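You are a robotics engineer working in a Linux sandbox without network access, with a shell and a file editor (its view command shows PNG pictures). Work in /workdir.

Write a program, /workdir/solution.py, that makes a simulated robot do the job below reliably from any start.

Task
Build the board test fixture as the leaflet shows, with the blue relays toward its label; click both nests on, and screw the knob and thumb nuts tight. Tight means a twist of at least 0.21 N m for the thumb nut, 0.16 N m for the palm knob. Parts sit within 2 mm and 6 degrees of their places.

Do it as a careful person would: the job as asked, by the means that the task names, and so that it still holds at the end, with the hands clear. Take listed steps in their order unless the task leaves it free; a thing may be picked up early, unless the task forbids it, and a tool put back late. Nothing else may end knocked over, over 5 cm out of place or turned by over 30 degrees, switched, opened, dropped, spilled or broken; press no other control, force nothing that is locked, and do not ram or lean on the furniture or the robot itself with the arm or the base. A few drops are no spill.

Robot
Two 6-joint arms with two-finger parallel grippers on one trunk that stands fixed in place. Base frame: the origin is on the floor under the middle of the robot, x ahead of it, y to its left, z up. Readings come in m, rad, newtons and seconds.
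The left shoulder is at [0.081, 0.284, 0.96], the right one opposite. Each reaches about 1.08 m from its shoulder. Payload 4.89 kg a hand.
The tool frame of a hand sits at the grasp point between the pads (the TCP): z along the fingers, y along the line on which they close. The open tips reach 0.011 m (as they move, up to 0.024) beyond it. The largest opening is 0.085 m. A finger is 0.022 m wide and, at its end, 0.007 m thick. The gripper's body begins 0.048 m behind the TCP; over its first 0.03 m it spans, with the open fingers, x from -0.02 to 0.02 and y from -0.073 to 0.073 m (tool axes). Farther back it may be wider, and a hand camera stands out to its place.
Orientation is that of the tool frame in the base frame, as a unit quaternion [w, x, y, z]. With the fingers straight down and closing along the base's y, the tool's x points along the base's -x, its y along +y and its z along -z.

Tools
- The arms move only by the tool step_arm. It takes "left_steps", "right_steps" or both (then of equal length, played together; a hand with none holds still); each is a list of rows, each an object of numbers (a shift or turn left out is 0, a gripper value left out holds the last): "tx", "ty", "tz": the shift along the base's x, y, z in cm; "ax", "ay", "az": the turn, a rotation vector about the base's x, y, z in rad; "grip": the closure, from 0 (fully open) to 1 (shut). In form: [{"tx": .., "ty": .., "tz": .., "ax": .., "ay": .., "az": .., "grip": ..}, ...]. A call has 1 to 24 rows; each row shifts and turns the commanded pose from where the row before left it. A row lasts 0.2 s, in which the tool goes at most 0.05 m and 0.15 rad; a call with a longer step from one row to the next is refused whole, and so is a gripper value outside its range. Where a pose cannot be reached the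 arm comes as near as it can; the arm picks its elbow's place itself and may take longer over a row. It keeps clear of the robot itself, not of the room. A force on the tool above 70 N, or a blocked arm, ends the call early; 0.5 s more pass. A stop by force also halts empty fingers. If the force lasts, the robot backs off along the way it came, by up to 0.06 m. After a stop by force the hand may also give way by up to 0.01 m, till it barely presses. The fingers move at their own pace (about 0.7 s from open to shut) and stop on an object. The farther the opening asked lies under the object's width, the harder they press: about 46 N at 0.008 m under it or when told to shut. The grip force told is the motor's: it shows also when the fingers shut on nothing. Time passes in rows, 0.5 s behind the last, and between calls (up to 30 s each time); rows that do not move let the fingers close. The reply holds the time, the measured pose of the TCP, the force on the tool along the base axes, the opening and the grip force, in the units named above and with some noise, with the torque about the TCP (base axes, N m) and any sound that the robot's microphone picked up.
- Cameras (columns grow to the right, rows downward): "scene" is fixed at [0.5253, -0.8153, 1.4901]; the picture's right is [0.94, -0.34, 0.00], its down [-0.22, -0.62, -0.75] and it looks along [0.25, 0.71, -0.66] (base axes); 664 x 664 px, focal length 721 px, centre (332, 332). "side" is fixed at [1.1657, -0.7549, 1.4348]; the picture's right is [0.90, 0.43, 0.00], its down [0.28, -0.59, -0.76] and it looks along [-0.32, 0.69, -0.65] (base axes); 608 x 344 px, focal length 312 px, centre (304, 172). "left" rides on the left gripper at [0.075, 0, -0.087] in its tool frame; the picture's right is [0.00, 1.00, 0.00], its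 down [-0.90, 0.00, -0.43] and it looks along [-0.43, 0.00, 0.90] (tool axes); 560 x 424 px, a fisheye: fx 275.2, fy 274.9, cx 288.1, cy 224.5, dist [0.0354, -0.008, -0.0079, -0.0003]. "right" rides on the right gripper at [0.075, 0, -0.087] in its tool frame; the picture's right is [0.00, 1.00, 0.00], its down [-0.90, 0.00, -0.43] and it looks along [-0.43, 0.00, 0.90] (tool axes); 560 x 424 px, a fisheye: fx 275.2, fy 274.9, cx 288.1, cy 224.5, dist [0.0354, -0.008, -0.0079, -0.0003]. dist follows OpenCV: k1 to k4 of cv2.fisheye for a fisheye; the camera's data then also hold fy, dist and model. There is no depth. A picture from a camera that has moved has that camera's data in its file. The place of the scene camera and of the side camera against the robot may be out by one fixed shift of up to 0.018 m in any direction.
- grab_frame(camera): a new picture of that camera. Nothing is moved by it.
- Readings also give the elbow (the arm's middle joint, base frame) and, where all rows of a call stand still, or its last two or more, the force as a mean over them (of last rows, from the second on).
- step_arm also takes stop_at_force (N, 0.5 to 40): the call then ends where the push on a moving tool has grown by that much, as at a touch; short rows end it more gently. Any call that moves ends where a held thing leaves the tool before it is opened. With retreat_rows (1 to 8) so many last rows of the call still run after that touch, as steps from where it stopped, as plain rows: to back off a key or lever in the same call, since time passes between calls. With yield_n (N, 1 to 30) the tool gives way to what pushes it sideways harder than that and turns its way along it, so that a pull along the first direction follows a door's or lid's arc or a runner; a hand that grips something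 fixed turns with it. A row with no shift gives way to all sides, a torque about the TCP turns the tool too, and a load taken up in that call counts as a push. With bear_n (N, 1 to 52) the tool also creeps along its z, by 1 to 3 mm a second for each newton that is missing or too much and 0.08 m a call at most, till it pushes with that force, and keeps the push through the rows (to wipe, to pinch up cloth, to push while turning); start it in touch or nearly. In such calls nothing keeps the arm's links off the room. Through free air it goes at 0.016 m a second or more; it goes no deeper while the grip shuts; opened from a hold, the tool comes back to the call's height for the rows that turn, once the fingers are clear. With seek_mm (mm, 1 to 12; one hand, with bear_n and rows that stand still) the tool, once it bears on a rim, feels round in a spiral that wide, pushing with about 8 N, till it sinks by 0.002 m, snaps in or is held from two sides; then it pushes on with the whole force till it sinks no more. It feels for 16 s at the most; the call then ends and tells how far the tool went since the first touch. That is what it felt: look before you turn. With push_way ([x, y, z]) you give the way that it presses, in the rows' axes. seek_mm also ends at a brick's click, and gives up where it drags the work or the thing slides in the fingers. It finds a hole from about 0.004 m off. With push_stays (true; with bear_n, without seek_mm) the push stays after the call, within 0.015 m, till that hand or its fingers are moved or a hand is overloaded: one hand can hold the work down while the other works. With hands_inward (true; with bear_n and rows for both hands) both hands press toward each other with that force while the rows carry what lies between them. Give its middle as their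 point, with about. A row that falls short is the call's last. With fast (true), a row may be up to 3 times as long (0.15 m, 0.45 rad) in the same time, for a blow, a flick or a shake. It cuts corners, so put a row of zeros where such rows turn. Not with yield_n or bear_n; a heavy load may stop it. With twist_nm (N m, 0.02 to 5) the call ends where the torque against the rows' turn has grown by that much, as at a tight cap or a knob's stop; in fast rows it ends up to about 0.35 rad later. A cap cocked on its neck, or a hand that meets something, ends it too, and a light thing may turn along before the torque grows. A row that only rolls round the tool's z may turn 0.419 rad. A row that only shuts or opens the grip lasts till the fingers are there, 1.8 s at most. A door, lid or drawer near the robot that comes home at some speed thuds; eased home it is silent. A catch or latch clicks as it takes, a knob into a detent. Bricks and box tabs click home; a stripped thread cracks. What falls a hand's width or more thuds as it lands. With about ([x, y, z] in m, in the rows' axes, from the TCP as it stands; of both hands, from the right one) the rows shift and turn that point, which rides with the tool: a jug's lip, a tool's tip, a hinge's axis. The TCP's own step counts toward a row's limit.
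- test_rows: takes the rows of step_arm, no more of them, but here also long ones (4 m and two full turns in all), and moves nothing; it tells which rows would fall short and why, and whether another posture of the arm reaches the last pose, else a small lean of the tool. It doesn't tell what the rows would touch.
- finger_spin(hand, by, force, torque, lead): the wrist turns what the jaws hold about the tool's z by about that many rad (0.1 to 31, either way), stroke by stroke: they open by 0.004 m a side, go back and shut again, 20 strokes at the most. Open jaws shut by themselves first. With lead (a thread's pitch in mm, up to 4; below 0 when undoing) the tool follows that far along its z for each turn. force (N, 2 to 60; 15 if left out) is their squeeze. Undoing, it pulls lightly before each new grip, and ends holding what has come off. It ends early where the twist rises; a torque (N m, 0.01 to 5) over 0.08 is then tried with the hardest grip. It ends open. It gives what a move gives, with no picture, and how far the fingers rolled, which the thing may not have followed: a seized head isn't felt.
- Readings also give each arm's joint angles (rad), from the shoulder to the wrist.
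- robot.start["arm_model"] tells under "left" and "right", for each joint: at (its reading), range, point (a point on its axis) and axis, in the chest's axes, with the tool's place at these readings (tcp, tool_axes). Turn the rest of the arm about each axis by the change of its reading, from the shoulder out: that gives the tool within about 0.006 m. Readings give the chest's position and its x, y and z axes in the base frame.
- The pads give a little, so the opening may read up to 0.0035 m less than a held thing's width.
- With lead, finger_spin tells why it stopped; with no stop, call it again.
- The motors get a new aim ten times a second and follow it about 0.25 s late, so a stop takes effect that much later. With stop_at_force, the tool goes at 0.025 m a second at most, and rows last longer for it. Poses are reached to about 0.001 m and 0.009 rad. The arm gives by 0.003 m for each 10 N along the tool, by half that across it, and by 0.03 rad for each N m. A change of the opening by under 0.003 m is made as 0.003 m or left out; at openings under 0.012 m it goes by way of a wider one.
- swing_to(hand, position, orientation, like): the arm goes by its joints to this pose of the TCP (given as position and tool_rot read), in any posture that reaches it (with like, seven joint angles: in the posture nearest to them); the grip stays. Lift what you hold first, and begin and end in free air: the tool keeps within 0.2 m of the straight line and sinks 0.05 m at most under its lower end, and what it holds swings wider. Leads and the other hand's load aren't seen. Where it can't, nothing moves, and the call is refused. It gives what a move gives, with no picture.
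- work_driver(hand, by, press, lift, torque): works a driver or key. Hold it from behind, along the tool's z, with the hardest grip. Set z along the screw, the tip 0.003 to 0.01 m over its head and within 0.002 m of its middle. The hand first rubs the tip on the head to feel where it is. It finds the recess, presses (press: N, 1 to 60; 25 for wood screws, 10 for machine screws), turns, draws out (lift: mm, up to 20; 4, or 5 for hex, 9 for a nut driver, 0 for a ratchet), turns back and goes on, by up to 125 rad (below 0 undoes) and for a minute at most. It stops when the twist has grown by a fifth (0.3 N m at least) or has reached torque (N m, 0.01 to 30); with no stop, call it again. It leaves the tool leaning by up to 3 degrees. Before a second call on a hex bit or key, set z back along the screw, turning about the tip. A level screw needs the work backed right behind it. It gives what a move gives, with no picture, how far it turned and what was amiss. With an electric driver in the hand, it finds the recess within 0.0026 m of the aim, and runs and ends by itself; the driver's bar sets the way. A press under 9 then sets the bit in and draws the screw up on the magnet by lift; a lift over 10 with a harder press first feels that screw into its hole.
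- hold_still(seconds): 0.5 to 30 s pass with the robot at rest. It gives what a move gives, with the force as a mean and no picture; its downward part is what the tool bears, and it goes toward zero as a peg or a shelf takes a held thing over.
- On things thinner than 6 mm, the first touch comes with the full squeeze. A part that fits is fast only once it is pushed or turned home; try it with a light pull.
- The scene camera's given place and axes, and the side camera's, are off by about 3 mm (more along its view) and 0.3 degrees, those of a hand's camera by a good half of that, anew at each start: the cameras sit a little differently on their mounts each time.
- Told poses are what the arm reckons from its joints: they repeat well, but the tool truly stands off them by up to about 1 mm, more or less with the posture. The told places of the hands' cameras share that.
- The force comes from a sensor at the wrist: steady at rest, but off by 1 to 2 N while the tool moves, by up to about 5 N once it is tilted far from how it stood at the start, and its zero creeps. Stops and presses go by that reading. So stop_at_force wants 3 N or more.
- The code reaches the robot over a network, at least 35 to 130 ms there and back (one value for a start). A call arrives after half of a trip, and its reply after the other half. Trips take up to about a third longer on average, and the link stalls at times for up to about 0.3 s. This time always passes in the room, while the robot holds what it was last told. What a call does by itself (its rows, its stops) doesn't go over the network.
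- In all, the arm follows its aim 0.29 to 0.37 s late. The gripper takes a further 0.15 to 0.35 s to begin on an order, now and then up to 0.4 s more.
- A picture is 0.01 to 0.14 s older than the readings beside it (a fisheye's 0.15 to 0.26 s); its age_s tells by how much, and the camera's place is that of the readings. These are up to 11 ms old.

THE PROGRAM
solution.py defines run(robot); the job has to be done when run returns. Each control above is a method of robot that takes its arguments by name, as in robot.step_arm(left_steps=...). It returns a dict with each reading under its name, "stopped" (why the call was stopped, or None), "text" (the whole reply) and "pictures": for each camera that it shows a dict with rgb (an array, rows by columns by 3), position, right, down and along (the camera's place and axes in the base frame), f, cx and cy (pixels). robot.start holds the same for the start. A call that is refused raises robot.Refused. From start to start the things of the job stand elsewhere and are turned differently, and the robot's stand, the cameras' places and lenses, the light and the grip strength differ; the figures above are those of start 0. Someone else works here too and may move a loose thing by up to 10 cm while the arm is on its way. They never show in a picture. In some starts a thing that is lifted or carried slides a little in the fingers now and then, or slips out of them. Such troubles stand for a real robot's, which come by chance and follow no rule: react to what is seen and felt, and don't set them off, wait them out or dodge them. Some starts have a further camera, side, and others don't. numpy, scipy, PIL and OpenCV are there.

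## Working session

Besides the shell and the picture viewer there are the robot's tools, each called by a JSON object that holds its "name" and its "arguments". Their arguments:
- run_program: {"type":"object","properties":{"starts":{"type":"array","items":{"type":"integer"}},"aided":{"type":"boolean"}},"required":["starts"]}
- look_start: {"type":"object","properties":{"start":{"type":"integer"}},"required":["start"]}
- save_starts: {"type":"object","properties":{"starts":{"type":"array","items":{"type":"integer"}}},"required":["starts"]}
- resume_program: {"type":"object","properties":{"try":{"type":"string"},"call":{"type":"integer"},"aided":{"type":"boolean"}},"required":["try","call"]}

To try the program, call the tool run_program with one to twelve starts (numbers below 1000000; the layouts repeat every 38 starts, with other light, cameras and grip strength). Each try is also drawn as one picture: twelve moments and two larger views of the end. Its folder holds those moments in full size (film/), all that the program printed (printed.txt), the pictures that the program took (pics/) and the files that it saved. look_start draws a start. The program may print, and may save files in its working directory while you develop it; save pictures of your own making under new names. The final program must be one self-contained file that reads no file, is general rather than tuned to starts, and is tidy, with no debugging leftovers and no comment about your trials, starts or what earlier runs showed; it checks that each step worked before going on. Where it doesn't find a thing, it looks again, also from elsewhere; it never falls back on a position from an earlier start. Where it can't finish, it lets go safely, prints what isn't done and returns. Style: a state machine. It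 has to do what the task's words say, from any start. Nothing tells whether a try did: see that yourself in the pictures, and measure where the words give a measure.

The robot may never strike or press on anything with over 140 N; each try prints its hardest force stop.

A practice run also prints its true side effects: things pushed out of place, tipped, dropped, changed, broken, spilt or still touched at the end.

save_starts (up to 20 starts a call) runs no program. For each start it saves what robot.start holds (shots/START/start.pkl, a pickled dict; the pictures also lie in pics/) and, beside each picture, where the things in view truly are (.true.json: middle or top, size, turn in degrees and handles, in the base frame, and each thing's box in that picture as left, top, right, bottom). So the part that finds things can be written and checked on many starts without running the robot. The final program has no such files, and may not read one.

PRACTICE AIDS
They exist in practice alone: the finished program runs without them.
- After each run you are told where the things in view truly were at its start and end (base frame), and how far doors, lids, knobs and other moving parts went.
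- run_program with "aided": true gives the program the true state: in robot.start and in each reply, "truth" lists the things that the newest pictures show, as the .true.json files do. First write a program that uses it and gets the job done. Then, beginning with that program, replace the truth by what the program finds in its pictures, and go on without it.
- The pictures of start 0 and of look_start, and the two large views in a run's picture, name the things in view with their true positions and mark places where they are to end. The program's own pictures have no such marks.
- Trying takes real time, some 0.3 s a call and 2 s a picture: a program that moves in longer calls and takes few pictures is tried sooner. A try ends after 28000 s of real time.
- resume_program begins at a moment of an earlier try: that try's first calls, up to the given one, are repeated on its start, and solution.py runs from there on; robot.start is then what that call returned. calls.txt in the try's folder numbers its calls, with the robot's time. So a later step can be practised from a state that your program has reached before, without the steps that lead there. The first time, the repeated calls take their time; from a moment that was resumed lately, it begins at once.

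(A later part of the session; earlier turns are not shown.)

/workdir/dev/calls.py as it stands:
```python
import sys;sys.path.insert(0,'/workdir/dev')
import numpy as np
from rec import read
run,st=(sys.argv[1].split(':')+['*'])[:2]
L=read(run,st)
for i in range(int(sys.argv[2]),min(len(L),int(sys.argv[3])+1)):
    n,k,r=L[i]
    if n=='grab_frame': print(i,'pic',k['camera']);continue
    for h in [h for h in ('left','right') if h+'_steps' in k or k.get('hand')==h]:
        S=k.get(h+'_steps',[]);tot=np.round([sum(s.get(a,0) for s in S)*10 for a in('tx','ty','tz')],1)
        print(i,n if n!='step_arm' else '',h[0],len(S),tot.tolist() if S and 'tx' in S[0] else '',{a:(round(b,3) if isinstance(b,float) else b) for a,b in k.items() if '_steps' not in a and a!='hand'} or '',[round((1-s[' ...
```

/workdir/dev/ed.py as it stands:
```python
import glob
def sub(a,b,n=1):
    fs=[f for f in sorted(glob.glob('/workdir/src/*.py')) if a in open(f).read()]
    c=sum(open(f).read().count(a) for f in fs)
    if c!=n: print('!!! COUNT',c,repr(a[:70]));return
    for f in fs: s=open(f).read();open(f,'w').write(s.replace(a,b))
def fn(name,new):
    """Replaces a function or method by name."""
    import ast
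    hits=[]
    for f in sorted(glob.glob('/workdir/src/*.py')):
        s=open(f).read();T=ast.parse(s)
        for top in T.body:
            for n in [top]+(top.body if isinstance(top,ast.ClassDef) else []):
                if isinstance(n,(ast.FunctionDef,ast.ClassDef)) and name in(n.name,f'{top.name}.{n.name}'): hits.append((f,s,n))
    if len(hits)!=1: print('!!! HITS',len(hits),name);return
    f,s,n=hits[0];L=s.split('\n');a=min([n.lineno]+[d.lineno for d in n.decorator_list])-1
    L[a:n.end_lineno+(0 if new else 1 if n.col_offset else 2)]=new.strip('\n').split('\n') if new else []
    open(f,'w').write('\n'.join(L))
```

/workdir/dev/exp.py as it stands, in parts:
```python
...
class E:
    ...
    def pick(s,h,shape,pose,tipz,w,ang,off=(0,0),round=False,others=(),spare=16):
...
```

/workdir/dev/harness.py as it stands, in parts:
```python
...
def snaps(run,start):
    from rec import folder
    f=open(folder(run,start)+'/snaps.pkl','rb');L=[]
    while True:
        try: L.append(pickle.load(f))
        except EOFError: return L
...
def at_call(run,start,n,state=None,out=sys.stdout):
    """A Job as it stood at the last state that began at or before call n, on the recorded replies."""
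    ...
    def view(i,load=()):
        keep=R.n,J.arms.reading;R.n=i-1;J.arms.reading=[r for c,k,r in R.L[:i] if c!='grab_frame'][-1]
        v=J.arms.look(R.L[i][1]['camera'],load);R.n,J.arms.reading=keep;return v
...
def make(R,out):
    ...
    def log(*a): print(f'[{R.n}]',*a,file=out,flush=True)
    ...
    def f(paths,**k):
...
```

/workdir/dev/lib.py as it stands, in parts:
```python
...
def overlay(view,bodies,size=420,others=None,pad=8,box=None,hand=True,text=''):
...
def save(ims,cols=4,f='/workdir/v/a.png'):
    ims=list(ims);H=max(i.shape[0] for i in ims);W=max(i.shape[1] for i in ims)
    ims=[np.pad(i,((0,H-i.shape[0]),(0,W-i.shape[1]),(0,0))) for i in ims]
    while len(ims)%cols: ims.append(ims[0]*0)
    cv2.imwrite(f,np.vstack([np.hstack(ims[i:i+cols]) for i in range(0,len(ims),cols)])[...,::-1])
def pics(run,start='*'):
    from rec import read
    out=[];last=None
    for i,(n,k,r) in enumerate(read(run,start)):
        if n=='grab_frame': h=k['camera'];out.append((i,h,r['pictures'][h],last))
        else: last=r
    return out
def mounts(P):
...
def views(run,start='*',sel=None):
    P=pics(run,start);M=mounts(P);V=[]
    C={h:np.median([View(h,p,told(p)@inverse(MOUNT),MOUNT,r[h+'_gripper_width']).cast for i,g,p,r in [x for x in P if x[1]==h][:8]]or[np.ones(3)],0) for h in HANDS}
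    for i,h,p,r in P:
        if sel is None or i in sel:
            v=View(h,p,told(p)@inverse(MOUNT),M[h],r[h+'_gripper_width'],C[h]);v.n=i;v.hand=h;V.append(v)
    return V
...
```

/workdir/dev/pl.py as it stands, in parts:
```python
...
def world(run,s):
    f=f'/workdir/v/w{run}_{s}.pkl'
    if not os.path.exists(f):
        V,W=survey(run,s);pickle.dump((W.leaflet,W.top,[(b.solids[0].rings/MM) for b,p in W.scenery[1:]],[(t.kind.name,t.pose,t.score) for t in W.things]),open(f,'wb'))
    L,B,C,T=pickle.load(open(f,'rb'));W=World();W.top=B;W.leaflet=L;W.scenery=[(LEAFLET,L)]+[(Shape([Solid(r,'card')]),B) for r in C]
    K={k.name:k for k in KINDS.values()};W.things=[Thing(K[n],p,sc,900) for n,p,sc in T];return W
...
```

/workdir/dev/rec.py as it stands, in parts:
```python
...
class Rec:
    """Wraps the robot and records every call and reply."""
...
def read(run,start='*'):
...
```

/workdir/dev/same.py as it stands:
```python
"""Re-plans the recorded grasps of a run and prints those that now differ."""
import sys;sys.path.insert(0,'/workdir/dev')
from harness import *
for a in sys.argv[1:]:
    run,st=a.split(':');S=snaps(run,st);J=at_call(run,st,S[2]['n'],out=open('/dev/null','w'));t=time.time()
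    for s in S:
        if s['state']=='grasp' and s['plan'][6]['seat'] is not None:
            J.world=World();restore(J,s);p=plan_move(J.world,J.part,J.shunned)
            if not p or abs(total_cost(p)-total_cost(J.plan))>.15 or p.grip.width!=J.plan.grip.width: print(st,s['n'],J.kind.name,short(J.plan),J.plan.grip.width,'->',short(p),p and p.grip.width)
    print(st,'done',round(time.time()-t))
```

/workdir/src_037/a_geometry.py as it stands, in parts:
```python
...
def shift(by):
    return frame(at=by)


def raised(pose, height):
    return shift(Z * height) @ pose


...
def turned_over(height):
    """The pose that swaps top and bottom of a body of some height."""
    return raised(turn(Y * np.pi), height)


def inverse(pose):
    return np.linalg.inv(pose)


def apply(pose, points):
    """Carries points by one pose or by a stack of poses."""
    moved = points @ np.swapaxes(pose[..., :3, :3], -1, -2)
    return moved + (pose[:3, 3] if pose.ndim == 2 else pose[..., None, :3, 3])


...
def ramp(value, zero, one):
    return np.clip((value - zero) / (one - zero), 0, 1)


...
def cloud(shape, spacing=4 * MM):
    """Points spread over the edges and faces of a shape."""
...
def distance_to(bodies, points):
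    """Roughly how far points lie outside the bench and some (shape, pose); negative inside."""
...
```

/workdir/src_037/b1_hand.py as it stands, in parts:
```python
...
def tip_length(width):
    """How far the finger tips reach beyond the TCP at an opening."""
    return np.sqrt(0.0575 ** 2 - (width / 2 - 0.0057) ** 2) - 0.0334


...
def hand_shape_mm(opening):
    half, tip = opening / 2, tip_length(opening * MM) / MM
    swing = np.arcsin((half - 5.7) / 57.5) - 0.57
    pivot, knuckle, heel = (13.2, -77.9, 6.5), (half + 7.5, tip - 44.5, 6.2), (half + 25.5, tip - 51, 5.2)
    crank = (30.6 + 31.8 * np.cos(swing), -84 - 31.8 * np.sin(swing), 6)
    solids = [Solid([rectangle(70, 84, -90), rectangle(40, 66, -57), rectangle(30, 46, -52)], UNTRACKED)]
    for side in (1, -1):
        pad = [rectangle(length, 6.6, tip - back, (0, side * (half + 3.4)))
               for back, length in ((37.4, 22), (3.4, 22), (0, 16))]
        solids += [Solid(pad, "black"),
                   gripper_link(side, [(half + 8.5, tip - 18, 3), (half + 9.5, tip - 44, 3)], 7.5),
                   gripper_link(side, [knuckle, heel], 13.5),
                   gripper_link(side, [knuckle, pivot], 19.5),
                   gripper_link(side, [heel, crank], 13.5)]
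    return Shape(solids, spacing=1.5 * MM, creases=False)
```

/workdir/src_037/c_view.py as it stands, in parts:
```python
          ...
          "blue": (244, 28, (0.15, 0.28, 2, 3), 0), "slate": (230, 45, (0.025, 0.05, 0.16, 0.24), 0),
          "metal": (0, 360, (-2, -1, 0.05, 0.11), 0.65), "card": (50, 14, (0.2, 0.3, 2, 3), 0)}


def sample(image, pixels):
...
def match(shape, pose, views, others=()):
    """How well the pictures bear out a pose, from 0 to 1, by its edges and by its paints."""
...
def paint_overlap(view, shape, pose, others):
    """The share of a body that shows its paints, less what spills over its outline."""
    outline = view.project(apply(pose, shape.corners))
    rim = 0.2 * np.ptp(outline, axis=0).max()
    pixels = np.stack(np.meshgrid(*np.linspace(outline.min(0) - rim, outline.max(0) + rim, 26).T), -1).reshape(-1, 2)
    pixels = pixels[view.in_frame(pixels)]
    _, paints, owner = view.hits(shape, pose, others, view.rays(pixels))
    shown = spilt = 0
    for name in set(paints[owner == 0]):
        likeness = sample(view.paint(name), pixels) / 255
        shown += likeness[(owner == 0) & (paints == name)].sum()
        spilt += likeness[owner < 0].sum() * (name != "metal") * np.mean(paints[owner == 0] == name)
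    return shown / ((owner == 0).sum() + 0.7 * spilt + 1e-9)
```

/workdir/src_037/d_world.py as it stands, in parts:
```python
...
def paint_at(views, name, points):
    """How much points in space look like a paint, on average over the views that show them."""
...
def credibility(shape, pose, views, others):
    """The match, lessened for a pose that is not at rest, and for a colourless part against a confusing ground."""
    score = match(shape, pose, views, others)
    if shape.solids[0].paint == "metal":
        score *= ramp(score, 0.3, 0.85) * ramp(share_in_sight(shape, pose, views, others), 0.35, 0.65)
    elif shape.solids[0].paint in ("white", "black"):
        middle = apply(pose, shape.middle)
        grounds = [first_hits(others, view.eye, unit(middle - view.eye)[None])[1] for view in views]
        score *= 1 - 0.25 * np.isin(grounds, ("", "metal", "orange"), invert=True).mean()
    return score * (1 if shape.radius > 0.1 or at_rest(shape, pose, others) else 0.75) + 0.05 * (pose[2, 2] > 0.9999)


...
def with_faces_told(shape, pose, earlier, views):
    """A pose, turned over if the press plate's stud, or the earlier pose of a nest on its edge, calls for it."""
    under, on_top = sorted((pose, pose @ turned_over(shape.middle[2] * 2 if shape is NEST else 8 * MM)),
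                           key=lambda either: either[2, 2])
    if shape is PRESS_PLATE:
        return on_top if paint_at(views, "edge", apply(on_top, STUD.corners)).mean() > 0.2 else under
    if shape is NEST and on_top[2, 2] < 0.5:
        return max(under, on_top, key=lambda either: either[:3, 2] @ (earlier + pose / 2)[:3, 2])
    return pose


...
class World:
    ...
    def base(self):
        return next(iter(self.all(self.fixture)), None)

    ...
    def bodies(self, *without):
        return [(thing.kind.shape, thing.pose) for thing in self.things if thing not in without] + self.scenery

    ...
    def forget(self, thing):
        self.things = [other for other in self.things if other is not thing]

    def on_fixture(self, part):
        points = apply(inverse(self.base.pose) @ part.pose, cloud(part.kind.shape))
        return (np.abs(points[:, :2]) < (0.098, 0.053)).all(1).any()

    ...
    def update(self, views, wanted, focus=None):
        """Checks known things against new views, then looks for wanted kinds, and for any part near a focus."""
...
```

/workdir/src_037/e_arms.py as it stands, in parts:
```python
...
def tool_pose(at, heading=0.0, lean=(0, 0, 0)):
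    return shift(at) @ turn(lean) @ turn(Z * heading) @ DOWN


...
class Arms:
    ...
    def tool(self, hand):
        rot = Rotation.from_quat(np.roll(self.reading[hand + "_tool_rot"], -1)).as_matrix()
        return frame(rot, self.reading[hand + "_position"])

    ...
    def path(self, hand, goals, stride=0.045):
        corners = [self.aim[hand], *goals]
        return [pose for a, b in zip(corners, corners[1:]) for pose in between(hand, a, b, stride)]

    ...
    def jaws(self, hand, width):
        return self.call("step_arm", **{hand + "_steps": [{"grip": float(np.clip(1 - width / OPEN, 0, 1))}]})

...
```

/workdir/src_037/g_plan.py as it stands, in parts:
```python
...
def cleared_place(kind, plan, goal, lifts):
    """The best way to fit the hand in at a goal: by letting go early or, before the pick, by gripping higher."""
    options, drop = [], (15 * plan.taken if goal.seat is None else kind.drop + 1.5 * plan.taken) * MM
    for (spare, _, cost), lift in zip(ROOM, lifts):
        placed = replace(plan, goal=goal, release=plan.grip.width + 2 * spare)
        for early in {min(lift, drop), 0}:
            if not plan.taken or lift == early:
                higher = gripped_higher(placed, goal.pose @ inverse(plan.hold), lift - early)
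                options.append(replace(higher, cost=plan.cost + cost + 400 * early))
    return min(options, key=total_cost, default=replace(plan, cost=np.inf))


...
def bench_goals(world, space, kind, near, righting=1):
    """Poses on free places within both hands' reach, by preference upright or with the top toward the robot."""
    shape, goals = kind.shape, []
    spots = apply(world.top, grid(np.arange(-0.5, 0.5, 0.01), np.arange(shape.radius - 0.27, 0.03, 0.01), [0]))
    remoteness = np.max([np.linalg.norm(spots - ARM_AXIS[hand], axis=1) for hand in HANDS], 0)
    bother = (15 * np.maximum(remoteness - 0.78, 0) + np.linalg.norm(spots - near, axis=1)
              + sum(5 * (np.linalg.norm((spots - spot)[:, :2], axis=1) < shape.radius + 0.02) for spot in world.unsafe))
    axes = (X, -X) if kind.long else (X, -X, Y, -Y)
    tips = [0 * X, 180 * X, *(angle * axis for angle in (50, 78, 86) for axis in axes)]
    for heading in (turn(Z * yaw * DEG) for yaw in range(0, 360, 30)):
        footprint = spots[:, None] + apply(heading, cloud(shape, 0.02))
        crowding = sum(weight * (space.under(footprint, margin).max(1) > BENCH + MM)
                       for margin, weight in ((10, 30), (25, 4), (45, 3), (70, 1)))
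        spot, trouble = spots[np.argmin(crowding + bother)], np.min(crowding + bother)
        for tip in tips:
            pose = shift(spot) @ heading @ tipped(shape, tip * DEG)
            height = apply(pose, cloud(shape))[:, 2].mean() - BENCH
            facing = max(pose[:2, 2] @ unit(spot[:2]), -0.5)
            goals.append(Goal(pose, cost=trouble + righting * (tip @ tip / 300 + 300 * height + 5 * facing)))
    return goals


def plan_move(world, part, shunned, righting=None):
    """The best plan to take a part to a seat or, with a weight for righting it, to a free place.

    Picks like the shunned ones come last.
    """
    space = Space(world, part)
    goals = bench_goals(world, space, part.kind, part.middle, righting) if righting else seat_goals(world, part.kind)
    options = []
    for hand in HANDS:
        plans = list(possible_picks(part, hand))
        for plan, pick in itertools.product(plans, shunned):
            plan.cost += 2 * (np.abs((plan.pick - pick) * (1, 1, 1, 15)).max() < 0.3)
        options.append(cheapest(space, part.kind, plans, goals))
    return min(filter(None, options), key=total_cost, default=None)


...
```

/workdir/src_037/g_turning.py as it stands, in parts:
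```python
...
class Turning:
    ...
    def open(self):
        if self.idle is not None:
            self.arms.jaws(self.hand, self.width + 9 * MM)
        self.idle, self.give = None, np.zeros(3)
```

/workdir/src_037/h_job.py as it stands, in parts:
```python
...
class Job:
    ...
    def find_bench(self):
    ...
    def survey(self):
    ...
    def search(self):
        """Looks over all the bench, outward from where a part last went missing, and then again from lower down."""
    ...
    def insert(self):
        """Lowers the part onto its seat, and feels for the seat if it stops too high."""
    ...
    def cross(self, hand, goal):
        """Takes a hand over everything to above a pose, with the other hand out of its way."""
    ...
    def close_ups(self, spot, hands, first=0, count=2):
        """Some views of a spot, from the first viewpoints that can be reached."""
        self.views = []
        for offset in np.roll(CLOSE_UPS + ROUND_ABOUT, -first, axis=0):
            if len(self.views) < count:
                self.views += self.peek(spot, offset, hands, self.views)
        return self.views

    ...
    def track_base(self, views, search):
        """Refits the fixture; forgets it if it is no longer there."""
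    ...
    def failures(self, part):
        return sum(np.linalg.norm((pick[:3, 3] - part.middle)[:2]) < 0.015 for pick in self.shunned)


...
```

```bash
cd /workdir && cat > solution.py <<'E'
import os, sys
sys.path.insert(0, '/workdir/dev')
from harness import *
def run(robot):
    J=make(Rec(robot),open('log.txt','w'));J.find_bench();J.survey();W=J.world;A=J.arms
    J.track_base(J.close_ups(W.base.middle,['right'],first=2,count=3),7*MM)
    B=W.base.pose;top=apply(B,np.array([.074,0,.103]));other=apply(B,np.array([-.074,0,.103]))
    if top[1]<other[1]: top,other=other,top
    h='right';out=[]
    for w in(.045,.02):
        half=w*500
        pts=[(0,-(half+d+3.7)) for d in(3,6,7.5,9,11,12,13,14,15,16,18,21,25,29,32,35,38,42,46)]
        if w>.03: pts+=[(s*(x+3.7),-(half+d)) for s in(1,-1) for d,xs in((2,(7,9,10.5,12,14,17,20,22)),(12,(5,7,9,11,13,15,20)),(24,(10,13,15,18))) for x in xs]+[(0,0),(30,0),(-30,0),(-45,0),(50,0),(65,0),(80,0),(95,0)]
        A.jaws(h,w);J.cross(h,tool_pose(top+Z*.04))
        for x,y in pts:
            at=tool_pose(top+Z*(tip_length(w)+.004))@shift((-x*MM,-y*MM,0))
            J.go(raised(A.aim[h],at[2,3]-A.aim[h][2,3]),at)
            s=J.go(raised(at,-.083),stride=.004,stop_at_force=4)
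            p=apply(inverse(A.tool(h)),top)*1e3
            print(f'{w*1e3:.0f} x{abs(p[0])-3.7*(x!=0):.1f}{"+-"[x<0]} y{-p[1]-half-3.7*(x==0):.1f} h{tip_length(w)*1e3-p[2]:.1f}{"" if s else " free"}',file=open('touch.txt','a'))
        J.go(raised(A.aim[h],top[2]+.04-A.aim[h][2,3]))
E
```

```text
(no output)
```

{"name": "run_program", "arguments": {"starts": [260], "aided": true}}

```text
start 260: the program ran to its end; ended at 523 s after 209 calls; force stops 0; side effects: none; picture: runs/038_start260/film.png
truly, at the start (base frame, m): fixture base middle [0.725, 0.05, 0.791], turned -90.0 degrees; relay board middle [0.524, -0.186, 0.752], turned -47.0 degrees; brass pillar middle [0.549, 0.409, 0.76], turned 167.0 degrees; brass pillar middle [0.634, 0.486, 0.76], turned -167.0 degrees; brass pillar middle [0.546, 0.232, 0.76], turned 120.0 degrees; brass pillar middle [0.627, 0.043, 0.76], turned -41.0 degrees; probe plate middle [0.764, -0.206, 0.764], turned -91.0 degrees; press plate middle [0.674, -0.205, 0.769], turned -91.0 degrees; probe block middle [0.866, 0.155, 0.749], turned 118.0 degrees; spring sleeve middle [0.836, -0.029, 0.755], turned -54.0 degrees; presser pin middle [0.657, 0.191, 0.756], turned 10.0 degrees; probe block middle [0.864, 0.057, 0.749], turned 147.0 degrees; spring sleeve middle [0.896, 0.274, 0.755], turned 139.0 degrees; presser pin middle [0.662, 0.271, 0.756], turned 78.0 degrees; board nest middle [0.796, 0.479, 0.745], turned 149.0 degrees; thumb nut middle [0.569, -0.044, 0.747], turned 36.0 degrees
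truly, at the end (base frame, m): fixture base middle [0.725, 0.05, 0.791], turned -90.0 degrees; relay board middle [0.524, -0.186, 0.752], turned -47.0 degrees; brass pillar middle [0.549, 0.409, 0.76], turned 167.0 degrees; brass pillar middle [0.634, 0.486, 0.76], turned -167.0 degrees; brass pillar middle [0.546, 0.232, 0.76], turned 120.0 degrees; brass pillar middle [0.627, 0.043, 0.76], turned -41.0 degrees; probe plate middle [0.764, -0.206, 0.764], turned -91.0 degrees; press plate middle [0.674, -0.205, 0.769], turned -91.0 degrees; probe block middle [0.866, 0.155, 0.749], turned 118.0 degrees; spring sleeve middle [0.836, -0.029, 0.755], turned -54.0 degrees; presser pin middle [0.657, 0.191, 0.756], turned 10.0 degrees; probe block middle [0.864, 0.057, 0.749], turned 147.0 degrees; spring sleeve middle [0.896, 0.274, 0.755], turned 139.0 degrees; presser pin middle [0.662, 0.271, 0.756], turned 78.0 degrees; board nest middle [0.796, 0.479, 0.745], turned 149.0 degrees; thumb nut middle [0.569, -0.044, 0.747], turned 36.0 degrees
```

```bash
cd /workdir && cat runs/038_start260/touch.txt | tr '\n' '|'
```

```text
45 x0.0+ y2.6 h-0.2|45 x0.4+ y7.5 h5.5|45 x0.4+ y7.3 h5.6|45 x0.1+ y8.2 h5.5|45 x0.4+ y10.6 h5.7|45 x0.2+ y12.3 h7.9|45 x0.2+ y13.9 h17.5|45 x0.2+ y13.8 h26.6|45 x0.3+ y15.3 h38.6|45 x0.5+ y15.3 h38.6|45 x0.3+ y17.6 h39.8|45 x0.3+ y22.0 h42.0|45 x0.1+ y24.6 h43.5|45 x0.4+ y29.5 h46.5|45 x0.7+ y33.5 h64.9|45 x0.5+ y34.8 h65.8|45 x1.0+ y39.3 h75.5|45 x0.0+ y42.2 h79.3 free|45 x0.5+ y45.5 h78.7 free|45 x6.9+ y2.2 h-0.3|45 x9.5+ y1.3 h-0.2|45 x10.0+ y2.5 h-0.1|45 x12.9+ y1.9 h46.3|45 x13.7+ y1.6 h52.5|45 x16.9+ y2.6 h65.9|45 x19.6+ y2.0 h79.6 free|45 x21.7+ y2.0 h79.7 free|45 x5.4+ y11.8 h5.7|45 x7.1+ y11.8 h7.2|45 x8.8+ y12.5 h38.7|45 x10.9+ y11.7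 h39.2|45 x13.0+ y11.8 h44.9|45 x14.7+ y11.9 h77.9 free|45 x20.3+ y12.8 h79.1 free|45 x9.7+ y24.0 h44.7|45 x14.1+ y23.1 h68.1|45 x16.0+ y24.8 h77.7 free|45 x18.1+ y23.7 h79.8 free|45 x6.5- y2.3 h-0.1|45 x8.7- y1.6 h0.0|45 x11.2- y2.3 h0.8|45 x11.9- y1.5 h18.3|45 x14.0- y2.5 h47.5|45 x17.1- y1.9 h69.8|45 x19.9- y2.1 h80.0 free|45 x22.2- y1.3 h80.4 free|45 x5.2- y11.9 h5.8|45 x6.8- y12.9 h6.8|45 x8.7- y11.5 h20.5|45 x11.3- y12.3 h39.6|45 x13.2- y12.2 h43.5|45 x15.3- y12.1 h72.4|45 x20.2- y12.2 h77.8 free|45 x10.1- y24.5 h44.8|45 x13.3- y24.2 h48.7|45 x14.8- y23.8 h71.9|45 x17.7- y23.6 h79.9 free|45 x0.2+ y-26.0 h69.7|45 x26.1+ y-22.5 h78.0 free|45 x26.7- y-22.6 h79.4 free|45 x40.9- y-22.9 h77.9 free|45 x45.9+ y-22.1 h79.0 free|45 x61.2+ y-22.6 h78.2 free|45 x75.8+ y-23.0 h77.3 free|45 x79.0+ y-25.4 h50.0 free|20 x0.5+ y3.0 h-0.1|20 x0.7+ y6.7 h1.5|20 x0.3+ y6.9 h1.7|20 x0.0+ y9.0 h5.6|20 x0.6+ y10.4 h5.8|20 x0.4+ y13.2 h9.7|20 x0.6+ y13.0 h8.8|20 x0.5+ y14.2 h27.8|20 x0.1+ y14.9 h30.3|20 x0.1+ y15.4 h38.6|20 x0.0+ y17.7 h39.9|20 x0.5+ y21.6 h41.6|20 x1.1+ y24.8 h43.5|20 x0.2+ y29.7 h46.6|20 x0.5+ y31.3 h49.0|20 x0.8+ y34.3 h62.2|20 x0.2+ y38.7 h62.6|20 x1.0+ y41.6 h66.8|20 x0.2+ y46.2 h75.0|
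```

```bash
cd /workdir && cat > /tmp/m.py <<'E'
import sys;sys.path.insert(0,'dev')
from lib import *
print([[np.round((m[:3,3]-MOUNT[:3,3])*1e3,2).tolist() for m in mounts(pics(37,st)).values()] for st in(259,262,266)])
E
python3 /tmp/m.py; cat > /tmp/e.py <<'E'
import sys;sys.path.insert(0,'dev')
from ed import *
sub("[(half + 8.5, tip - 18, 3), (half + 9.5, tip - 44, 3)]","[(half + 10, tip - 8.6, 3), (half + 11, tip - 44, 3)]")
sub('''        return sum(np.linalg.norm((pick[:3, 3] - part.middle)[:2]) < 0.015 for pick in self.shunned)''','''        reach = 0.01 + part.kind.shape.radius / 2
        return sum(np.linalg.norm((pick[:3, 3] - part.middle)[:2]) < reach for pick in self.shunned)''')
E
python3 /tmp/e.py; python3 /tmp/m.py; grep -A200 "DROP press" runs/037_start267/log.txt | grep -v "base \[\|lower\|recover" | cut -c1-140 | head -16
```

```text
[[[-0.97, 0.47, 2.16], [-1.16, 0.54, -0.04]], [[-3.15, 0.21, 1.23], [1.28, 0.91, -2.85]], [[0.26, -0.94, -1.09], [0.14, -1.66, -0.62]]]
[[[-0.94, 0.47, 2.11], [-1.13, 0.55, -0.07]], [[-3.11, 0.22, 1.19], [1.33, 0.92, -2.92]], [[0.28, -0.93, -1.1], [0.2, -1.65, -0.68]]]
[481]   DROP press plate [657.6, -67.9, 880.0]
[482] carry SETBACK the press plate slipped out 
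[487] follow > choose  []
[493] study > grasp press plate [625.8, -16.5, 749.4] up-0.85 s0.92 r c18.3 lean24/0 g2/6 RELAY err(-0,1,-1;148/147) cpu102 t877 real16 
[502]   hold [0.1, -0.1, 0.2, 0.0, 0.3, -0.3] 0.86 ERR(-0,0,-0;156/147)
[508] set_down > choose  
[508] audit > choose  
[514] study > grasp press plate [865.3, -40.1, 750.3] up-1.00 s0.74 r c115.6 lean0/0 g6/6 RELAY err(0,-0,0;180/180) cpu108 t924 real17 
[524]   hold [0.0, -0.0, 0.1, 0.0, 0.1, -0.1] 0.88 err(0,-0,0;180/180)
[529] set_down > choose  
[535] study > grasp press plate [862.1, -40.4, 750.1] up-1.00 s0.73 r c8.5 lean0/0 g6/6 RELAY err(0,1,0;180/180) cpu114 t976 real17 
[545]   hold [-0.3, -0.0, -0.1, -0.0, -0.1, -0.1] 0.93 err(0,1,1;180/180)
[550] set_down > choose  
[556] study > grasp press plate [862.4, -40.2, 750.1] up-1.00 s0.73 r c9.7 lean0/0 g6/6 RELAY err(-1,-0,1;180/180) cpu120 t1031 real18 
[566]   hold [0.2, 0.0, -0.2, 0.0, -0.3, -0.1] 0.86 err(-0,-0,0;179/180)
[571] set_down > choose  
```

```bash
cd /workdir && grep -A200 "DROP press" runs/037_start267/log.txt | grep "study\|sits\|SITS" | cut -c1-120 | sed -n 5,14p; cat dev/flip.py | sed -n 1,30p; cat > /tmp/a.py <<'E'
import sys;sys.path.insert(0,'dev')
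from harness import *
import re
ims=[]
ns=[(int(m[1]),m[2],m[3]) for l in open('runs/037_start267/log.txt') if (m:=re.match(r'\[(\d+)\] study > (\w+) press plate .* up(\S+)',l))]
for n,s,u in ns:
    J=at_call(37,267,n,s);p=J.part.pose;top=max(p,p@turned_over(8*MM),key=lambda e:e[2,2])
    print(n,u,round(paint_at(J.views,'edge',apply(top,STUD.corners)).mean(),2),end='|')
    if n in(ns[2][0],ns[-1][0]): ims+=[overlay(v,[(PRESS_PLATE,p)],380,text=str(v.n)) for v in J.views[-2:]]
save(ims,4)
E
python3 /tmp/a.py
```

```text
[577] study > grasp press plate [862.4, -40.0, 750.0] up-1.00 s0.73 r c9.9 lean0/0 g6/6 RELAY err(0,0,1;180/180) cpu125 
[598] study > grasp press plate [862.6, -40.9, 750.1] up-1.00 s0.74 r c9.9 lean0/0 g6/6 RELAY err(-0,0,1;180/180) cpu131
[619] study > grasp press plate [863.0, -40.4, 750.3] up-1.00 s0.74 r c10.5 lean0/0 g6/6 RELAY err(0,-0,1;180/180) cpu13
[640] study > push press plate [862.6, -39.8, 750.5] up-1.00 s0.72  err(-0,0,1;180/180) cpu142 t1243 real21 
[654] study > choose press plate [859.1, -20.1, 750.5] up-1.00 s0.72  ERR(14,-24,0;180/147) cpu148 t1285 real22 
[660] study > grasp press plate [844.6, 3.4, 750.1] up-0.84 s0.81 r c125.3 lean29/0 g2/6 RELAY err(-0,-1,0;147/147) cpu1
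[682] study > grasp press plate [861.8, -40.8, 749.6] up-1.00 s0.74 r c117.7 lean5/5 g6/6 RELAY err(-0,0,-0;180/180) cpu
[701] study > grasp press plate [862.5, -40.1, 750.0] up-1.00 s0.73 r c117.6 lean0/0 g6/6 RELAY err(1,-0,-0;180/180) cpu
[720] study > grasp press plate [863.2, -40.9, 749.9] up-1.00 s0.74 r c10.6 lean0/0 g6/6 RELAY err(0,0,1;180/180) cpu169
[739] study > grasp press plate [862.4, -40.2, 750.0] up-1.00 s0.74 r c10.7 lean22/22 g6/6 RELAY err(0,-0,0;180/180) cpu
"""Offline: plans for parts lying in odd attitudes on the open bench."""
import sys;sys.path.insert(0,'/workdir/dev')
from harness import *
from scipy.spatial import ConvexHull
def fall(shape,pose,N=6000):
    P=shape.corners;H=ConvexHull(P);com=cloud(shape,.002).mean(0);d=-pose[2,:3].copy()
    h=lambda d:((P-com)@d).max();rng=np.random.default_rng(0);d0=d.copy()
    for _ in range(N):
        e=unit(d+rng.normal(size=3)*.01)
        if h(e)<h(d): d=e
    R=Rotation.align_vectors([-Z],[pose[:3,:3]@d])[0].as_matrix()@pose[:3,:3];q=frame(R,apply(pose,com)-R@com)
    return raised(q,BENCH-apply(q,P)[:,2].min())
run,st=sys.argv[1].split(':');S=snaps(run,st);rng=np.random.default_rng(int(st))
for k in STEPS:
  if sys.argv[2:] and k.name.split()[-1] not in sys.argv[2:]: continue
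  n=[s['n'] for s in S if s['state']=='grasp' and s['kind']==k.name][0]
  for tip in ([178*X+2*Y,180*X,173*Y] if k.long else [90*X] if k.reversible else [180*X,95*X] if k.symmetry==ROUND else [180*X,95*X,95*Y]):
    if k.name=='probe plate': continue
    J=at_call(run,st,n,'grasp');W=J.world;P=J.part;spot=min(bench_goals(W,Space(W,P),k,P.middle),key=lambda g:g.cost).pose[:3,3]
    P.pose=fall(k.shape,shift(spot)@turn(Z*rng.uniform(0,6.3))@turn(tip*DEG),0 if k.long and tip[0]!=178 else 6000);o=[];t0=time.time()
    for _ in range(4):
        o.append(f'[{np.arccos(P.pose[2,2].clip(-1,1))/DEG:.0f}]');p=plan_move(W,P,[]) or plan_move(W,P,[],1);o.append(short(p))
        if not p or p.goal.seat is not None: break
        o.append(f'w{p.grip.width*1e3:.0f} ->{np.arccos(p.goal.pose[2,2].clip(-1,1))/DEG:.0f}');P.pose=fall(k.shape,p.goal.pose)
    print(k.name,*o,f'{time.time()-t0:.0f}s',flush=True)
470 1.00 0.8|493 -0.85 0.0|514 -1.00 0.0|535 -1.00 0.0|556 -1.00 0.0|577 -1.00 0.0|598 -1.00 0.0|619 -1.00 0.0|640 -1.00 0.0|654 -1.00 0.46|660 -0.84 0.0|682 -1.00 0.0|701 -1.00 0.0|720 -1.00 0.0|739 -1.00 0.0|758 -1.00 0.0|777 -1.00 0.0|796 -1.00 0.0|815 -1.00 0.0|835 -1.00 0.0|849 -1.00 0.37|857 0.84 0.26|
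```

View /workdir/v/a.png

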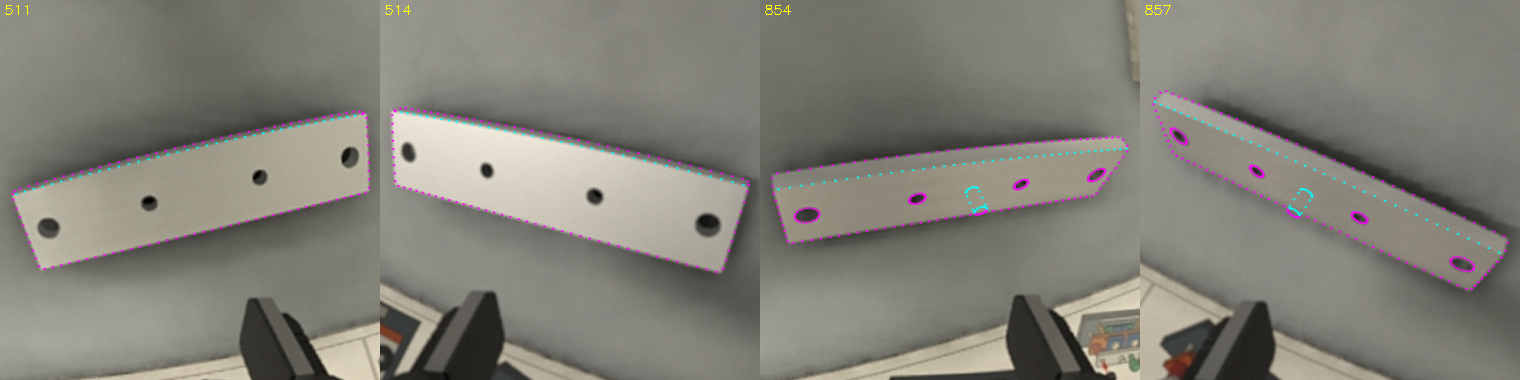

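```bash
cd /workdir && cat > /tmp/a.py <<'E'
import sys;sys.path.insert(0,'dev')
from harness import *
import re
from multiprocessing import Pool
def one(f):
    run,st=map(int,re.findall(r'\d+',f));out=[]
    for m in [m for l in open(f) if (m:=re.match(r'\[(\d+)\] study > (grasp|push) press plate .*\((-?\d+),(-?\d+),.*/(\d+)\)',l))]:
        n=int(m[1])
        if abs(int(m[3]))+abs(int(m[4]))>15 or len(out)>2 and n!=857: continue
        J=at_call(run,st,n,m[2]);p=J.part.pose;top=max(p,p@turned_over(8*MM),key=lambda e:e[2,2]);C=STUD.corners
        out.append((int(m[5])<90,*[round(float(x),2) for x in(paint_at(J.views,'edge',apply(top,C)).mean(),paint_at(J.views,'edge',apply(top,C[C[:,2]<.01])).mean())],f'{st}:{n}'))
    return out
with Pool(2) as p: O=sum(p.map(one,[f for f in glob.glob('runs/0[23]*/log.txt') if os.path.isdir(f[:-7]+'keep')]),[])
for k in(1,2): print('up',[(o[k],o[3]) for o in sorted((o for o in O if o[0]),key=lambda o:o[k])[:5]],'down',[(o[k],o[3]) for o in sorted((o for o in O if not o[0]),key=lambda o:-o[k])[:5]])
E
python3 /tmp/a.py
```

```text
up [(0.6, '248:365'), (0.66, '210:336'), (0.69, '211:390'), (0.71, '172:867'), (0.77, '113:353')] down [(0.26, '267:857'), (0.03, '231:456'), (0.03, '231:468'), (0.0, '152:873'), (0.0, '234:785')]
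up [(0.65, '248:365'), (0.68, '210:336'), (0.72, '211:390'), (0.73, '172:867'), (0.77, '101:382')] down [(0.0, '231:456'), (0.0, '231:468'), (0.0, '152:873'), (0.0, '234:785'), (0.0, '267:493')]
```

```bash
cd /workdir && cat > /tmp/e.py <<'E'
import sys;sys.path.insert(0,'dev')
from ed import *
sub("apply(on_top, STUD.corners)).mean() > 0.2","apply(on_top, STUD.rings[0])).mean() > 0.25")
sub('''    axes = (X, -X) if kind.long else (X, -X, Y, -Y)
    tips = [0 * X, 180 * X, *(angle * axis for angle in (50, 78, 86) for axis in axes)]
''','''    axes, overturned = ((X, -X), (147 * X, -147 * X)) if kind.long else ((X, -X, Y, -Y), (180 * X,))
    tips = [0 * X, *overturned, *(angle * axis for angle in (50, 78, 86) for axis in axes)]
''')
E
python3 /tmp/e.py; grep -n "self.rings" src/a_geometry.py | head -2; for s in 267 263 265 270; do python3 dev/flip.py 37:$s plate; done; time python3 dev/same.py 35:191 35:214 37:269 | tail -12
```

```text
96:        self.rings, self.paint = np.asarray(rings, float) * MM, paint
97:        self.corners = self.rings.reshape(-1, 3)
press plate [147] l c26.6 lean56/45 g6/6 RELAY w8 ->50 [0] r c1.2 lean0/0 g6/6 2s
press plate [180] NONE 6s
press plate [173] NONE 8s
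press plate [147] l c24.7 lean55/43 g6/6 RELAY w8 ->50 [0] l c1.2 lean0/0 g6/6 6s
press plate [180] NONE 12s
press plate [173] NONE 13s
press plate [147] l c23.4 lean54/41 g6/6 RELAY w8 ->50 [0] l c1.1 lean0/0 g6/6 2s
press plate [180] NONE 10s
press plate [173] NONE 16s
press plate [147] l c27.1 lean53/40 g6/6 RELAY w8 ->50 [0] l c2.3 lean5/5 g6/6 3s
press plate [180] NONE 6s
press plate [173] NONE 5s
191 done 7
214 done 6
269 done 7
real	0m21.899s
user	0m31.125s
sys	0m0.788s
```

```bash
cd /workdir && cat > /tmp/e.py <<'E'
import sys;sys.path.insert(0,'dev')
from ed import *
sub("options, drop = [], (15 * plan.taken if goal.seat is None else kind.drop + 1.5 * plan.taken) * MM","options = []\n    drop = (max(15 * plan.taken, 8 * kind.long) if goal.seat is None else kind.drop + 1.5 * plan.taken) * MM")
E
python3 /tmp/e.py; for s in 267 263 265; do python3 dev/flip.py 37:$s plate; done; N=120 python3 dev/lg.py 37:259 | cut -c1-125| grep -i "nest" | head -30;  N=120 python3 dev/lg.py 37:270 | cut -c1-145 | tail -12
```

```text
press plate [147] l c26.6 lean56/45 g6/6 RELAY w8 ->50 [0] r c1.2 lean0/0 g6/6 2s
press plate [180] l c86.1 lean16/36 g6/6 RELAY w40 ->147 [147] r c28.8 lean56/45 g6/6 RELAY w8 ->50 [0] r c1.1 lean0/0 g6/6 3s
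press plate [173] l c85.9 lean22/36 g6/6 RELAY w40 ->147 [147] r c28.8 lean56/45 g6/6 RELAY w8 ->50 [0] r c1.1 lean0/0 g6/6 3s
press plate [147] l c24.7 lean55/43 g6/6 RELAY w8 ->50 [0] l c1.2 lean0/0 g6/6 3s
press plate [180] r c82.2 lean10/34 g6/6 RELAY w40 ->147 [147] l c23.5 lean55/43 g6/6 RELAY w8 ->50 [0] l c1.2 lean0/0 g6/6 4s
press plate [173] l c81.9 lean0/34 g6/6 RELAY w40 ->147 [147] l c23.5 lean55/43 g6/6 RELAY w8 ->50 [0] l c1.2 lean0/0 g6/6 3s
press plate [147] l c23.4 lean54/41 g6/6 RELAY w8 ->50 [0] l c1.1 lean0/0 g6/6 2s
press plate [180] r c80.5 lean0/33 g6/6 RELAY w40 ->147 [147] r c28.7 lean52/45 g6/6 RELAY w8 ->50 [0] r c1.1 lean0/0 g6/6 4s
press plate [173] r c80.8 lean5/33 g6/6 RELAY w40 ->147 [147] r c28.7 lean52/45 g6/6 RELAY w8 ->50 [0] r c1.1 lean0/0 g6/6 4s
[258] grasp nest [702.9, -89.0, 746.3] up1.00 s0.89 r c0.5 lean0/0 g6/6 err(-0,-0,1;0/0) 
[267]   DROP nest [807.6, -82.8, 865.3]
[304] grasp nest [771.2, -35.4, 759.7] up0.00 s0.88 r c12.2 lean45/45 g6/6 err(0,1,-0;90/90) 
[315]   DROP nest [854.9, -115.5, 881.8]
[331] grasp nest [860.8, -96.3, 808.8] up0.38 s0.70 r c7.9 lean39/29 g4/2 ERR(4,-2,-3;67/107) 
[337] grasp SETBACK the fingers missed the nest 
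[343] choose nest [860.8, -96.3, 808.8] up0.38 s0.70  ERR(18,1,4;67/154) 
[347] push nest [847.3, -105.9, 783.4] up-0.28 s0.68  ERR(4,-9,-22;106/154) 
[347] push SETBACK no way to get at the nest 
[352] grasp nest [853.9, -110.5, 777.8] up0.03 s0.68 l c12.7 lean14/7 g2/6 RELAY ERR(11,-13,-27;88/154) 
[365] push nest [847.1, -107.1, 784.2] up-0.22 s0.74  ERR(3,-9,-21;103/155) 
[365] push SETBACK no way to get at the nest 
[370] push nest [848.1, -109.6, 782.5] up-0.11 s0.71  ERR(4,-12,-22;97/155) 
[370] push SETBACK no way to get at the nest 
[375] grasp nest [847.6, -110.0, 785.3] up-0.06 s0.68 r c13.6 lean16/3 g2/6 RELAY ERR(4,-12,-20;94/155) 
[396] choose nest [610.2, -75.0, 758.8] up0.64 s0.68  ERR(-20,-11,14;50/180) 
[400] grasp nest [629.7, -64.0, 746.0] up-1.00 s0.88 r c35.1 lean52/50 g6/6 RELAY err(-0,-0,1;180/180) 
[422] grasp nest [598.6, -82.9, 759.5] up-0.00 s0.89 r c8.8 lean52/38 g6/6 err(-0,0,-1;90/90) 
[464]   DROP palm knob [836.6, -34.2, 899.1]
[471] follow > choose  [([1061.9, 225.5, 755.0], 0.75)]
[477] grasp palm knob [1061.4, 228.3, 756.1] up-0.01 s0.86 l c30.8 lean30/43 g6/6 RELAY  
[491] set_down > choose  
[497] grasp palm knob [698.4, 39.0, 752.8] up0.36 s0.88 l c4.8 lean45/23 g6/6  
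[567] grasp thumb nut [737.4, -422.1, 748.1] up1.00 s0.96 r c0.9 lean10/11 g6/6 err(-1,-1,1;1/0) 
[583]   SEEK 12 [-11.4, 4.3, 5.8, 0.8, -0.2, 0.0] None
[591]   base None
[591] screw SETBACK the fixture has moved 
[602] search > choose  []
[606] screw thumb nut [838.9, 44.3, 836.6] up1.00 s0.92  ERR(-0,-1,-7;0/0) 
[616]   sits True thumb nut 1 0.43 empty [] ERR(0,-1,-7;0/0) | /0) cpu120 t1124 real22 
```

```bash
cd /workdir && awk -F'[][]' '$2>=575 && $2<=584' runs/037_start270/log.txt | cut -c1-120; python3 dev/calls.py 37:270 581 584 | cut -c1-150; python3 - <<'E'
import sys;sys.path.insert(0,'dev')
from rec import read
r=read(37,270)[583][2];print(r['stopped'],[ (k,v) for k,v in r.items() if not k.startswith(('left','right','chest')) and k not in('truth','text','pictures','stopped')])
E
grep -h SEEK runs/03[5-7]*/log.txt runs/027*/log.txt | cut -d'[' -f3 | cut -d, -f1-3 | tr '\n' '|'; cat > /tmp/a.py <<'E'
import sys;sys.path.insert(0,'dev')
from harness import *
ims=[]
for n,s in((331,'grasp'),(347,'push'),(365,'push')):
    J=at_call(37,259,n,s)
    ims+=[overlay(v,[(NEST,J.part.pose)],250,J.world.bodies(J.part),pad=25,text=str(v.n)) for v in J.views[-2:]]
save(ims,6)
E
python3 /tmp/a.py
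```

```text
[577]   hold [-0.0, -0.0, 0.1, -0.0, -0.2, 0.1] 0.83 err(0,-2,1;0/1)
[577]   base [0.5, 0.4, 0.6, 0.0, 0.0, 0.0]
[580]   hold [-0.1, 0.1, 0.2, -0.0, -0.1, 0.1] 0.87 err(1,-1,0;0/1)
[580]   base [0.1, -0.0, 0.1, 0.0, -0.0, 0.0]
[582]   lower True [-0.1, -0.1, 12.2, 0.0, -0.1, -0.2]
[583]   SEEK 12 [-11.4, 4.3, 5.8, 0.8, -0.2, 0.0] None
[584]   lower True [-11.3, 4.3, 5.8, 0.8, -0.2, 0.1]
[584] insert > release h5.8 clicks2 
581  r 3 [-0.2, -0.1, -2.7]   1054.2 [0.8501, 0.0357, 0.874] w 0.0259 34.9 [-0.4, 1.1, -0.4] [-0.11, -0.06, -0.02]  
582  r 8 [0.0, 0.0, -17.4] {'stop_at_force': 5}  1055.6 [0.8498, 0.0358, 0.8705] w 0.0259 35.1 [-0.6, 0.7, 0.2] [-0.08, 0.01, -0.01] stopped in row 4 
583  r 4  {'bear_n': 12, 'push_way': [0, 0, -1], 'seek_mm': 3.5}  1071.6 [0.8385, 0.0402, 0.8641] w 0.0259 35.2 [-3.2, 6.1, 3.0] [0.12, -0.19, -0.03] 
584  r 5 [0.0, 0.0, -7.5] {'stop_at_force': 5}  1072.8 [0.8386, 0.0402, 0.8641] w 0.0259 35.3 [-2.9, 2.4, 0.1] [0.16, -0.18, 0.0] stopped in row 3 (ri
None [('time', 1071.6), ('the right tool went since the first touch', [-0.0109, 0.0042, -0.0006])]
-1.3, 0.5, -0.0|0.2, 0.0, -0.0|-1.2, 2.3, -0.6|-1.0, 0.8, 5.2|0.3, -0.4, -0.9|0.2, 0.4, 7.2|0.5, -0.9, -0.0|0.9, 0.2, -0.7|1.1, 0.1, 6.2|1.6, 1.8, 2.2|1.1, 0.5, 6.0|-0.8, -0.6, 7.6|-1.9, 1.2, 1.8|-1.9, 1.2, 3.9|0.1, 2.8, 2.6|-0.2, -0.1, 6.4|-0.9, -1.5, 0.1|1.0, 1.5, 0.1|2.5, 0.1, -0.8|1.5, 1.6, -2.7|0.4, -0.6, -1.8|-1.8, 0.3, 4.5|-0.3, 0.3, 6.8|1.1, -0.4, 15.5|1.8, -1.5, 15.0|-0.5, -2.2, 13.1|0.6, 0.2, -1.0|-0.4, 0.5, 6.8|0.3, -1.0, 6.5|-0.0, 0.4, -0.3|0.4, 0.5, 1.0|-0.3, 0.1, -0.4|-3.2, 0.0, 20.0|-1.0, -0.2, 7.0|-1.1, 1.2, 2.4|1.3, 2.1, 1.8|-0.9, 0.6, -1.1|-1.3, 2.6, -0.0|-1.0, -0.6, 7.6|-0.3, 0.2, 2.2|-11.4, 4.3, 5.8|0.6, 1.7, -0.8|-0.3, 0.6, -0.6|-0.3, 0.0, -0.1|-1.3, 1.1, -0.8|-2.2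, -0.8, 3.3|0.5, -3.3, 2.2|-2.3, -3.3, 2.6|-1.5, 1.6, -0.8|0.2, 0.5, 6.8|0.4, -0.1, -0.4|-2.9, -0.4, -0.0|1.1, 0.9, 3.7|0.3, -0.8, 3.6|2.7, -0.8, 2.8|
```

View /workdir/v/a.png

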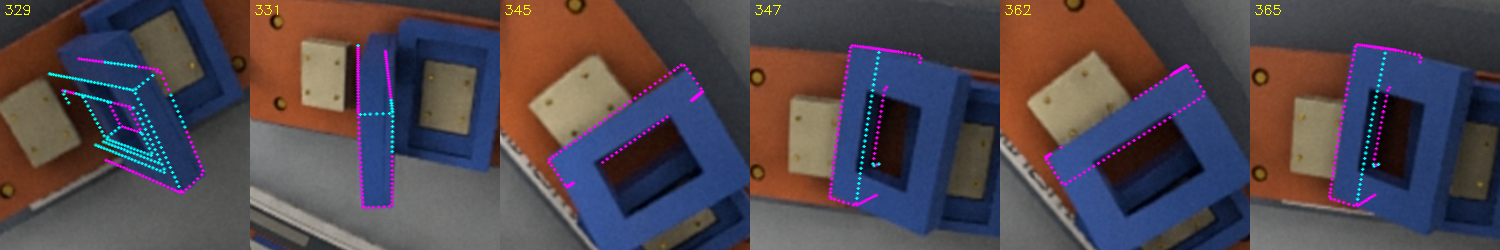

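```bash
cd /workdir && cat > dev/st.py <<'E'
"""st.py PATTERN [runs]: redoes the locate step of recorded studies of parts in odd places; prints those that are off."""
import sys;sys.path.insert(0,'/workdir/dev')
from harness import *
import re
from multiprocessing import Pool
def one(a):
    run,st,n0,n1=a
    J=at_call(run,st,n0,'study',out=open('/dev/null','w'));W=J.world;K=J.kind;L=J.arms.robot.L;spot=J.part.middle
    T=[t for t in L[n1][2].get('truth',[]) if t['name'].split()[-1]==K.name.split()[-1] and(not K.long or t['name']==K.name) and np.linalg.norm(spot-t['centre'])<.035]
    if not T: return
    T=min(T,key=lambda t:np.linalg.norm(spot-t['centre']))
    if T['tilt']<3 and not W.on_fixture(J.part): return
    V=[J.view(i) for i in J.pics(n0+1,n1)];W.forget(J.part);W.update(V,[K],spot)
    p=min(W.all(K),key=lambda p:np.linalg.norm(p.middle-T['centre']),default=None)
    if not p: return f"{run}:{st} {n1} {K.name} NONE t{T['tilt']}"
    e=np.linalg.norm(p.middle-T['centre'])*1e3;t=np.arccos(p.pose[2,2].clip(-1,1))/DEG;dt=min(abs(t-T['tilt']),abs(180-t-T['tilt']) if K.reversible or K.long or abs(t-90)<25 else 99)
    return f"{run}:{st} {n1} {K.name} s{p.score:.2f} e{e:.0f} t{t:.0f}/{T['tilt']}" if e>3+8*(K.shape is PRESS_PLATE) or dt>6 else ''
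jobs=[]
for f in sorted(glob.glob('/workdir/runs/0[2-9]*/snaps.pkl')):
    d=os.path.dirname(f);run,st=map(int,re.findall(r'\d+',d))
    if not os.path.isdir(d+'/keep') or sys.argv[2:] and str(run) not in sys.argv[2:]: continue
    L=snaps(run,st);seen=[]
    for a,b in zip(L,L[1:]):
        if a['state']=='study' and re.search(sys.argv[1],a['kind']) and sum(np.abs(a['part'][1]-s).max()<.02 for s in seen)<1: jobs.append((run,st,a['n'],b['n']));seen.append(a['part'][1])
with Pool(2) as p: O=[x for x in p.map(one,jobs,1) if x is not None]
print(len(O),'cases:',' | '.join(x for x in O if x))
E
time python3 dev/st.py "nest|board" 36 37 27; cat > /tmp/e.py <<'E'
import sys;sys.path.insert(0,'dev')
from ed import *
sub('''        spilt += likeness[owner < 0].sum() * (name != "metal") * np.mean(paints[owner == 0] == name)
''','''        around = (owner < 0) | (owner > 0) & (paints != name) & (name in VIVID)
        spilt += likeness[around].sum() * (name != "metal") * np.mean(paints[owner == 0] == name)
''')
sub('''"card": (50, 14, (0.2, 0.3, 2, 3), 0)}
''','''"card": (50, 14, (0.2, 0.3, 2, 3), 0)}
VIVID = ("red", "green", "blue")
''')
fn('at_rest','''
def likelihood_of_lying(shape, pose, others):
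    """Less than one for a body that is not borne up round its middle, or is sunk into others; thin ones fit holes."""
    points = apply(pose, np.vstack([cloud(shape).mean(0), cloud(shape)]))
    distance = distance_to(others, points)
    borne, sunk = np.float32((points - points[0])[distance < 2.5 * MM, :2] / MM), np.mean(distance < -2 * MM)
    at_rest = (len(borne) > 0 and sunk < 0.4 and points[:, 2].min() > BENCH - 4 * MM
               and cv2.pointPolygonTest(cv2.convexHull(borne), (0, 0), True) > -2.5)
    return (1 if at_rest else 0.75) * (1 - 0.3 * ramp(sunk, 0.05, 0.15) * (shape.radius > 0.03))
''')
sub('''    return score * (1 if shape.radius > 0.1 or at_rest(shape, pose, others) else 0.75) + 0.05 * (pose[2, 2] > 0.9999)''','''    return score * (shape.radius > 0.1 or likelihood_of_lying(shape, pose, others)) + 0.05 * (pose[2, 2] > 0.9999)''')
E
python3 /tmp/e.py;  time python3 dev/st.py "nest|board" 36 37 27
```

```text
54 cases: 27:171 132 relay board NONE t101 | 27:171 154 relay board NONE t101 | 36:234 54 relay board NONE t101 | 36:234 218 relay board NONE t101 | 37:259 331 nest s0.60 e11 t73/107 | 37:259 343 nest s0.76 e27 t80/154 | 37:259 347 nest s0.68 e24 t74/154 | 37:259 352 nest s0.68 e32 t88/154 | 37:259 365 nest s0.70 e22 t72/155 | 37:259 370 nest NONE t155 | 37:259 375 nest s0.69 e23 t92/155
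54 cases: 27:171 132 relay board NONE t101 | 27:171 154 relay board NONE t101 | 36:234 54 relay board NONE t101 | 36:234 218 relay board NONE t101 | 37:259 331 nest s0.53 e11 t73/107 | 37:259 343 nest s0.58 e27 t80/154 | 37:259 347 nest NONE t154 | 37:259 352 nest NONE t154 | 37:259 365 nest NONE t155 | 37:259 370 nest NONE t155 | 37:259 375 nest NONE t155
real	0m59.032s
user	1m54.038s
sys	0m0.958s

real	1m1.732s
user	2m0.186s
sys	0m0.898s
```

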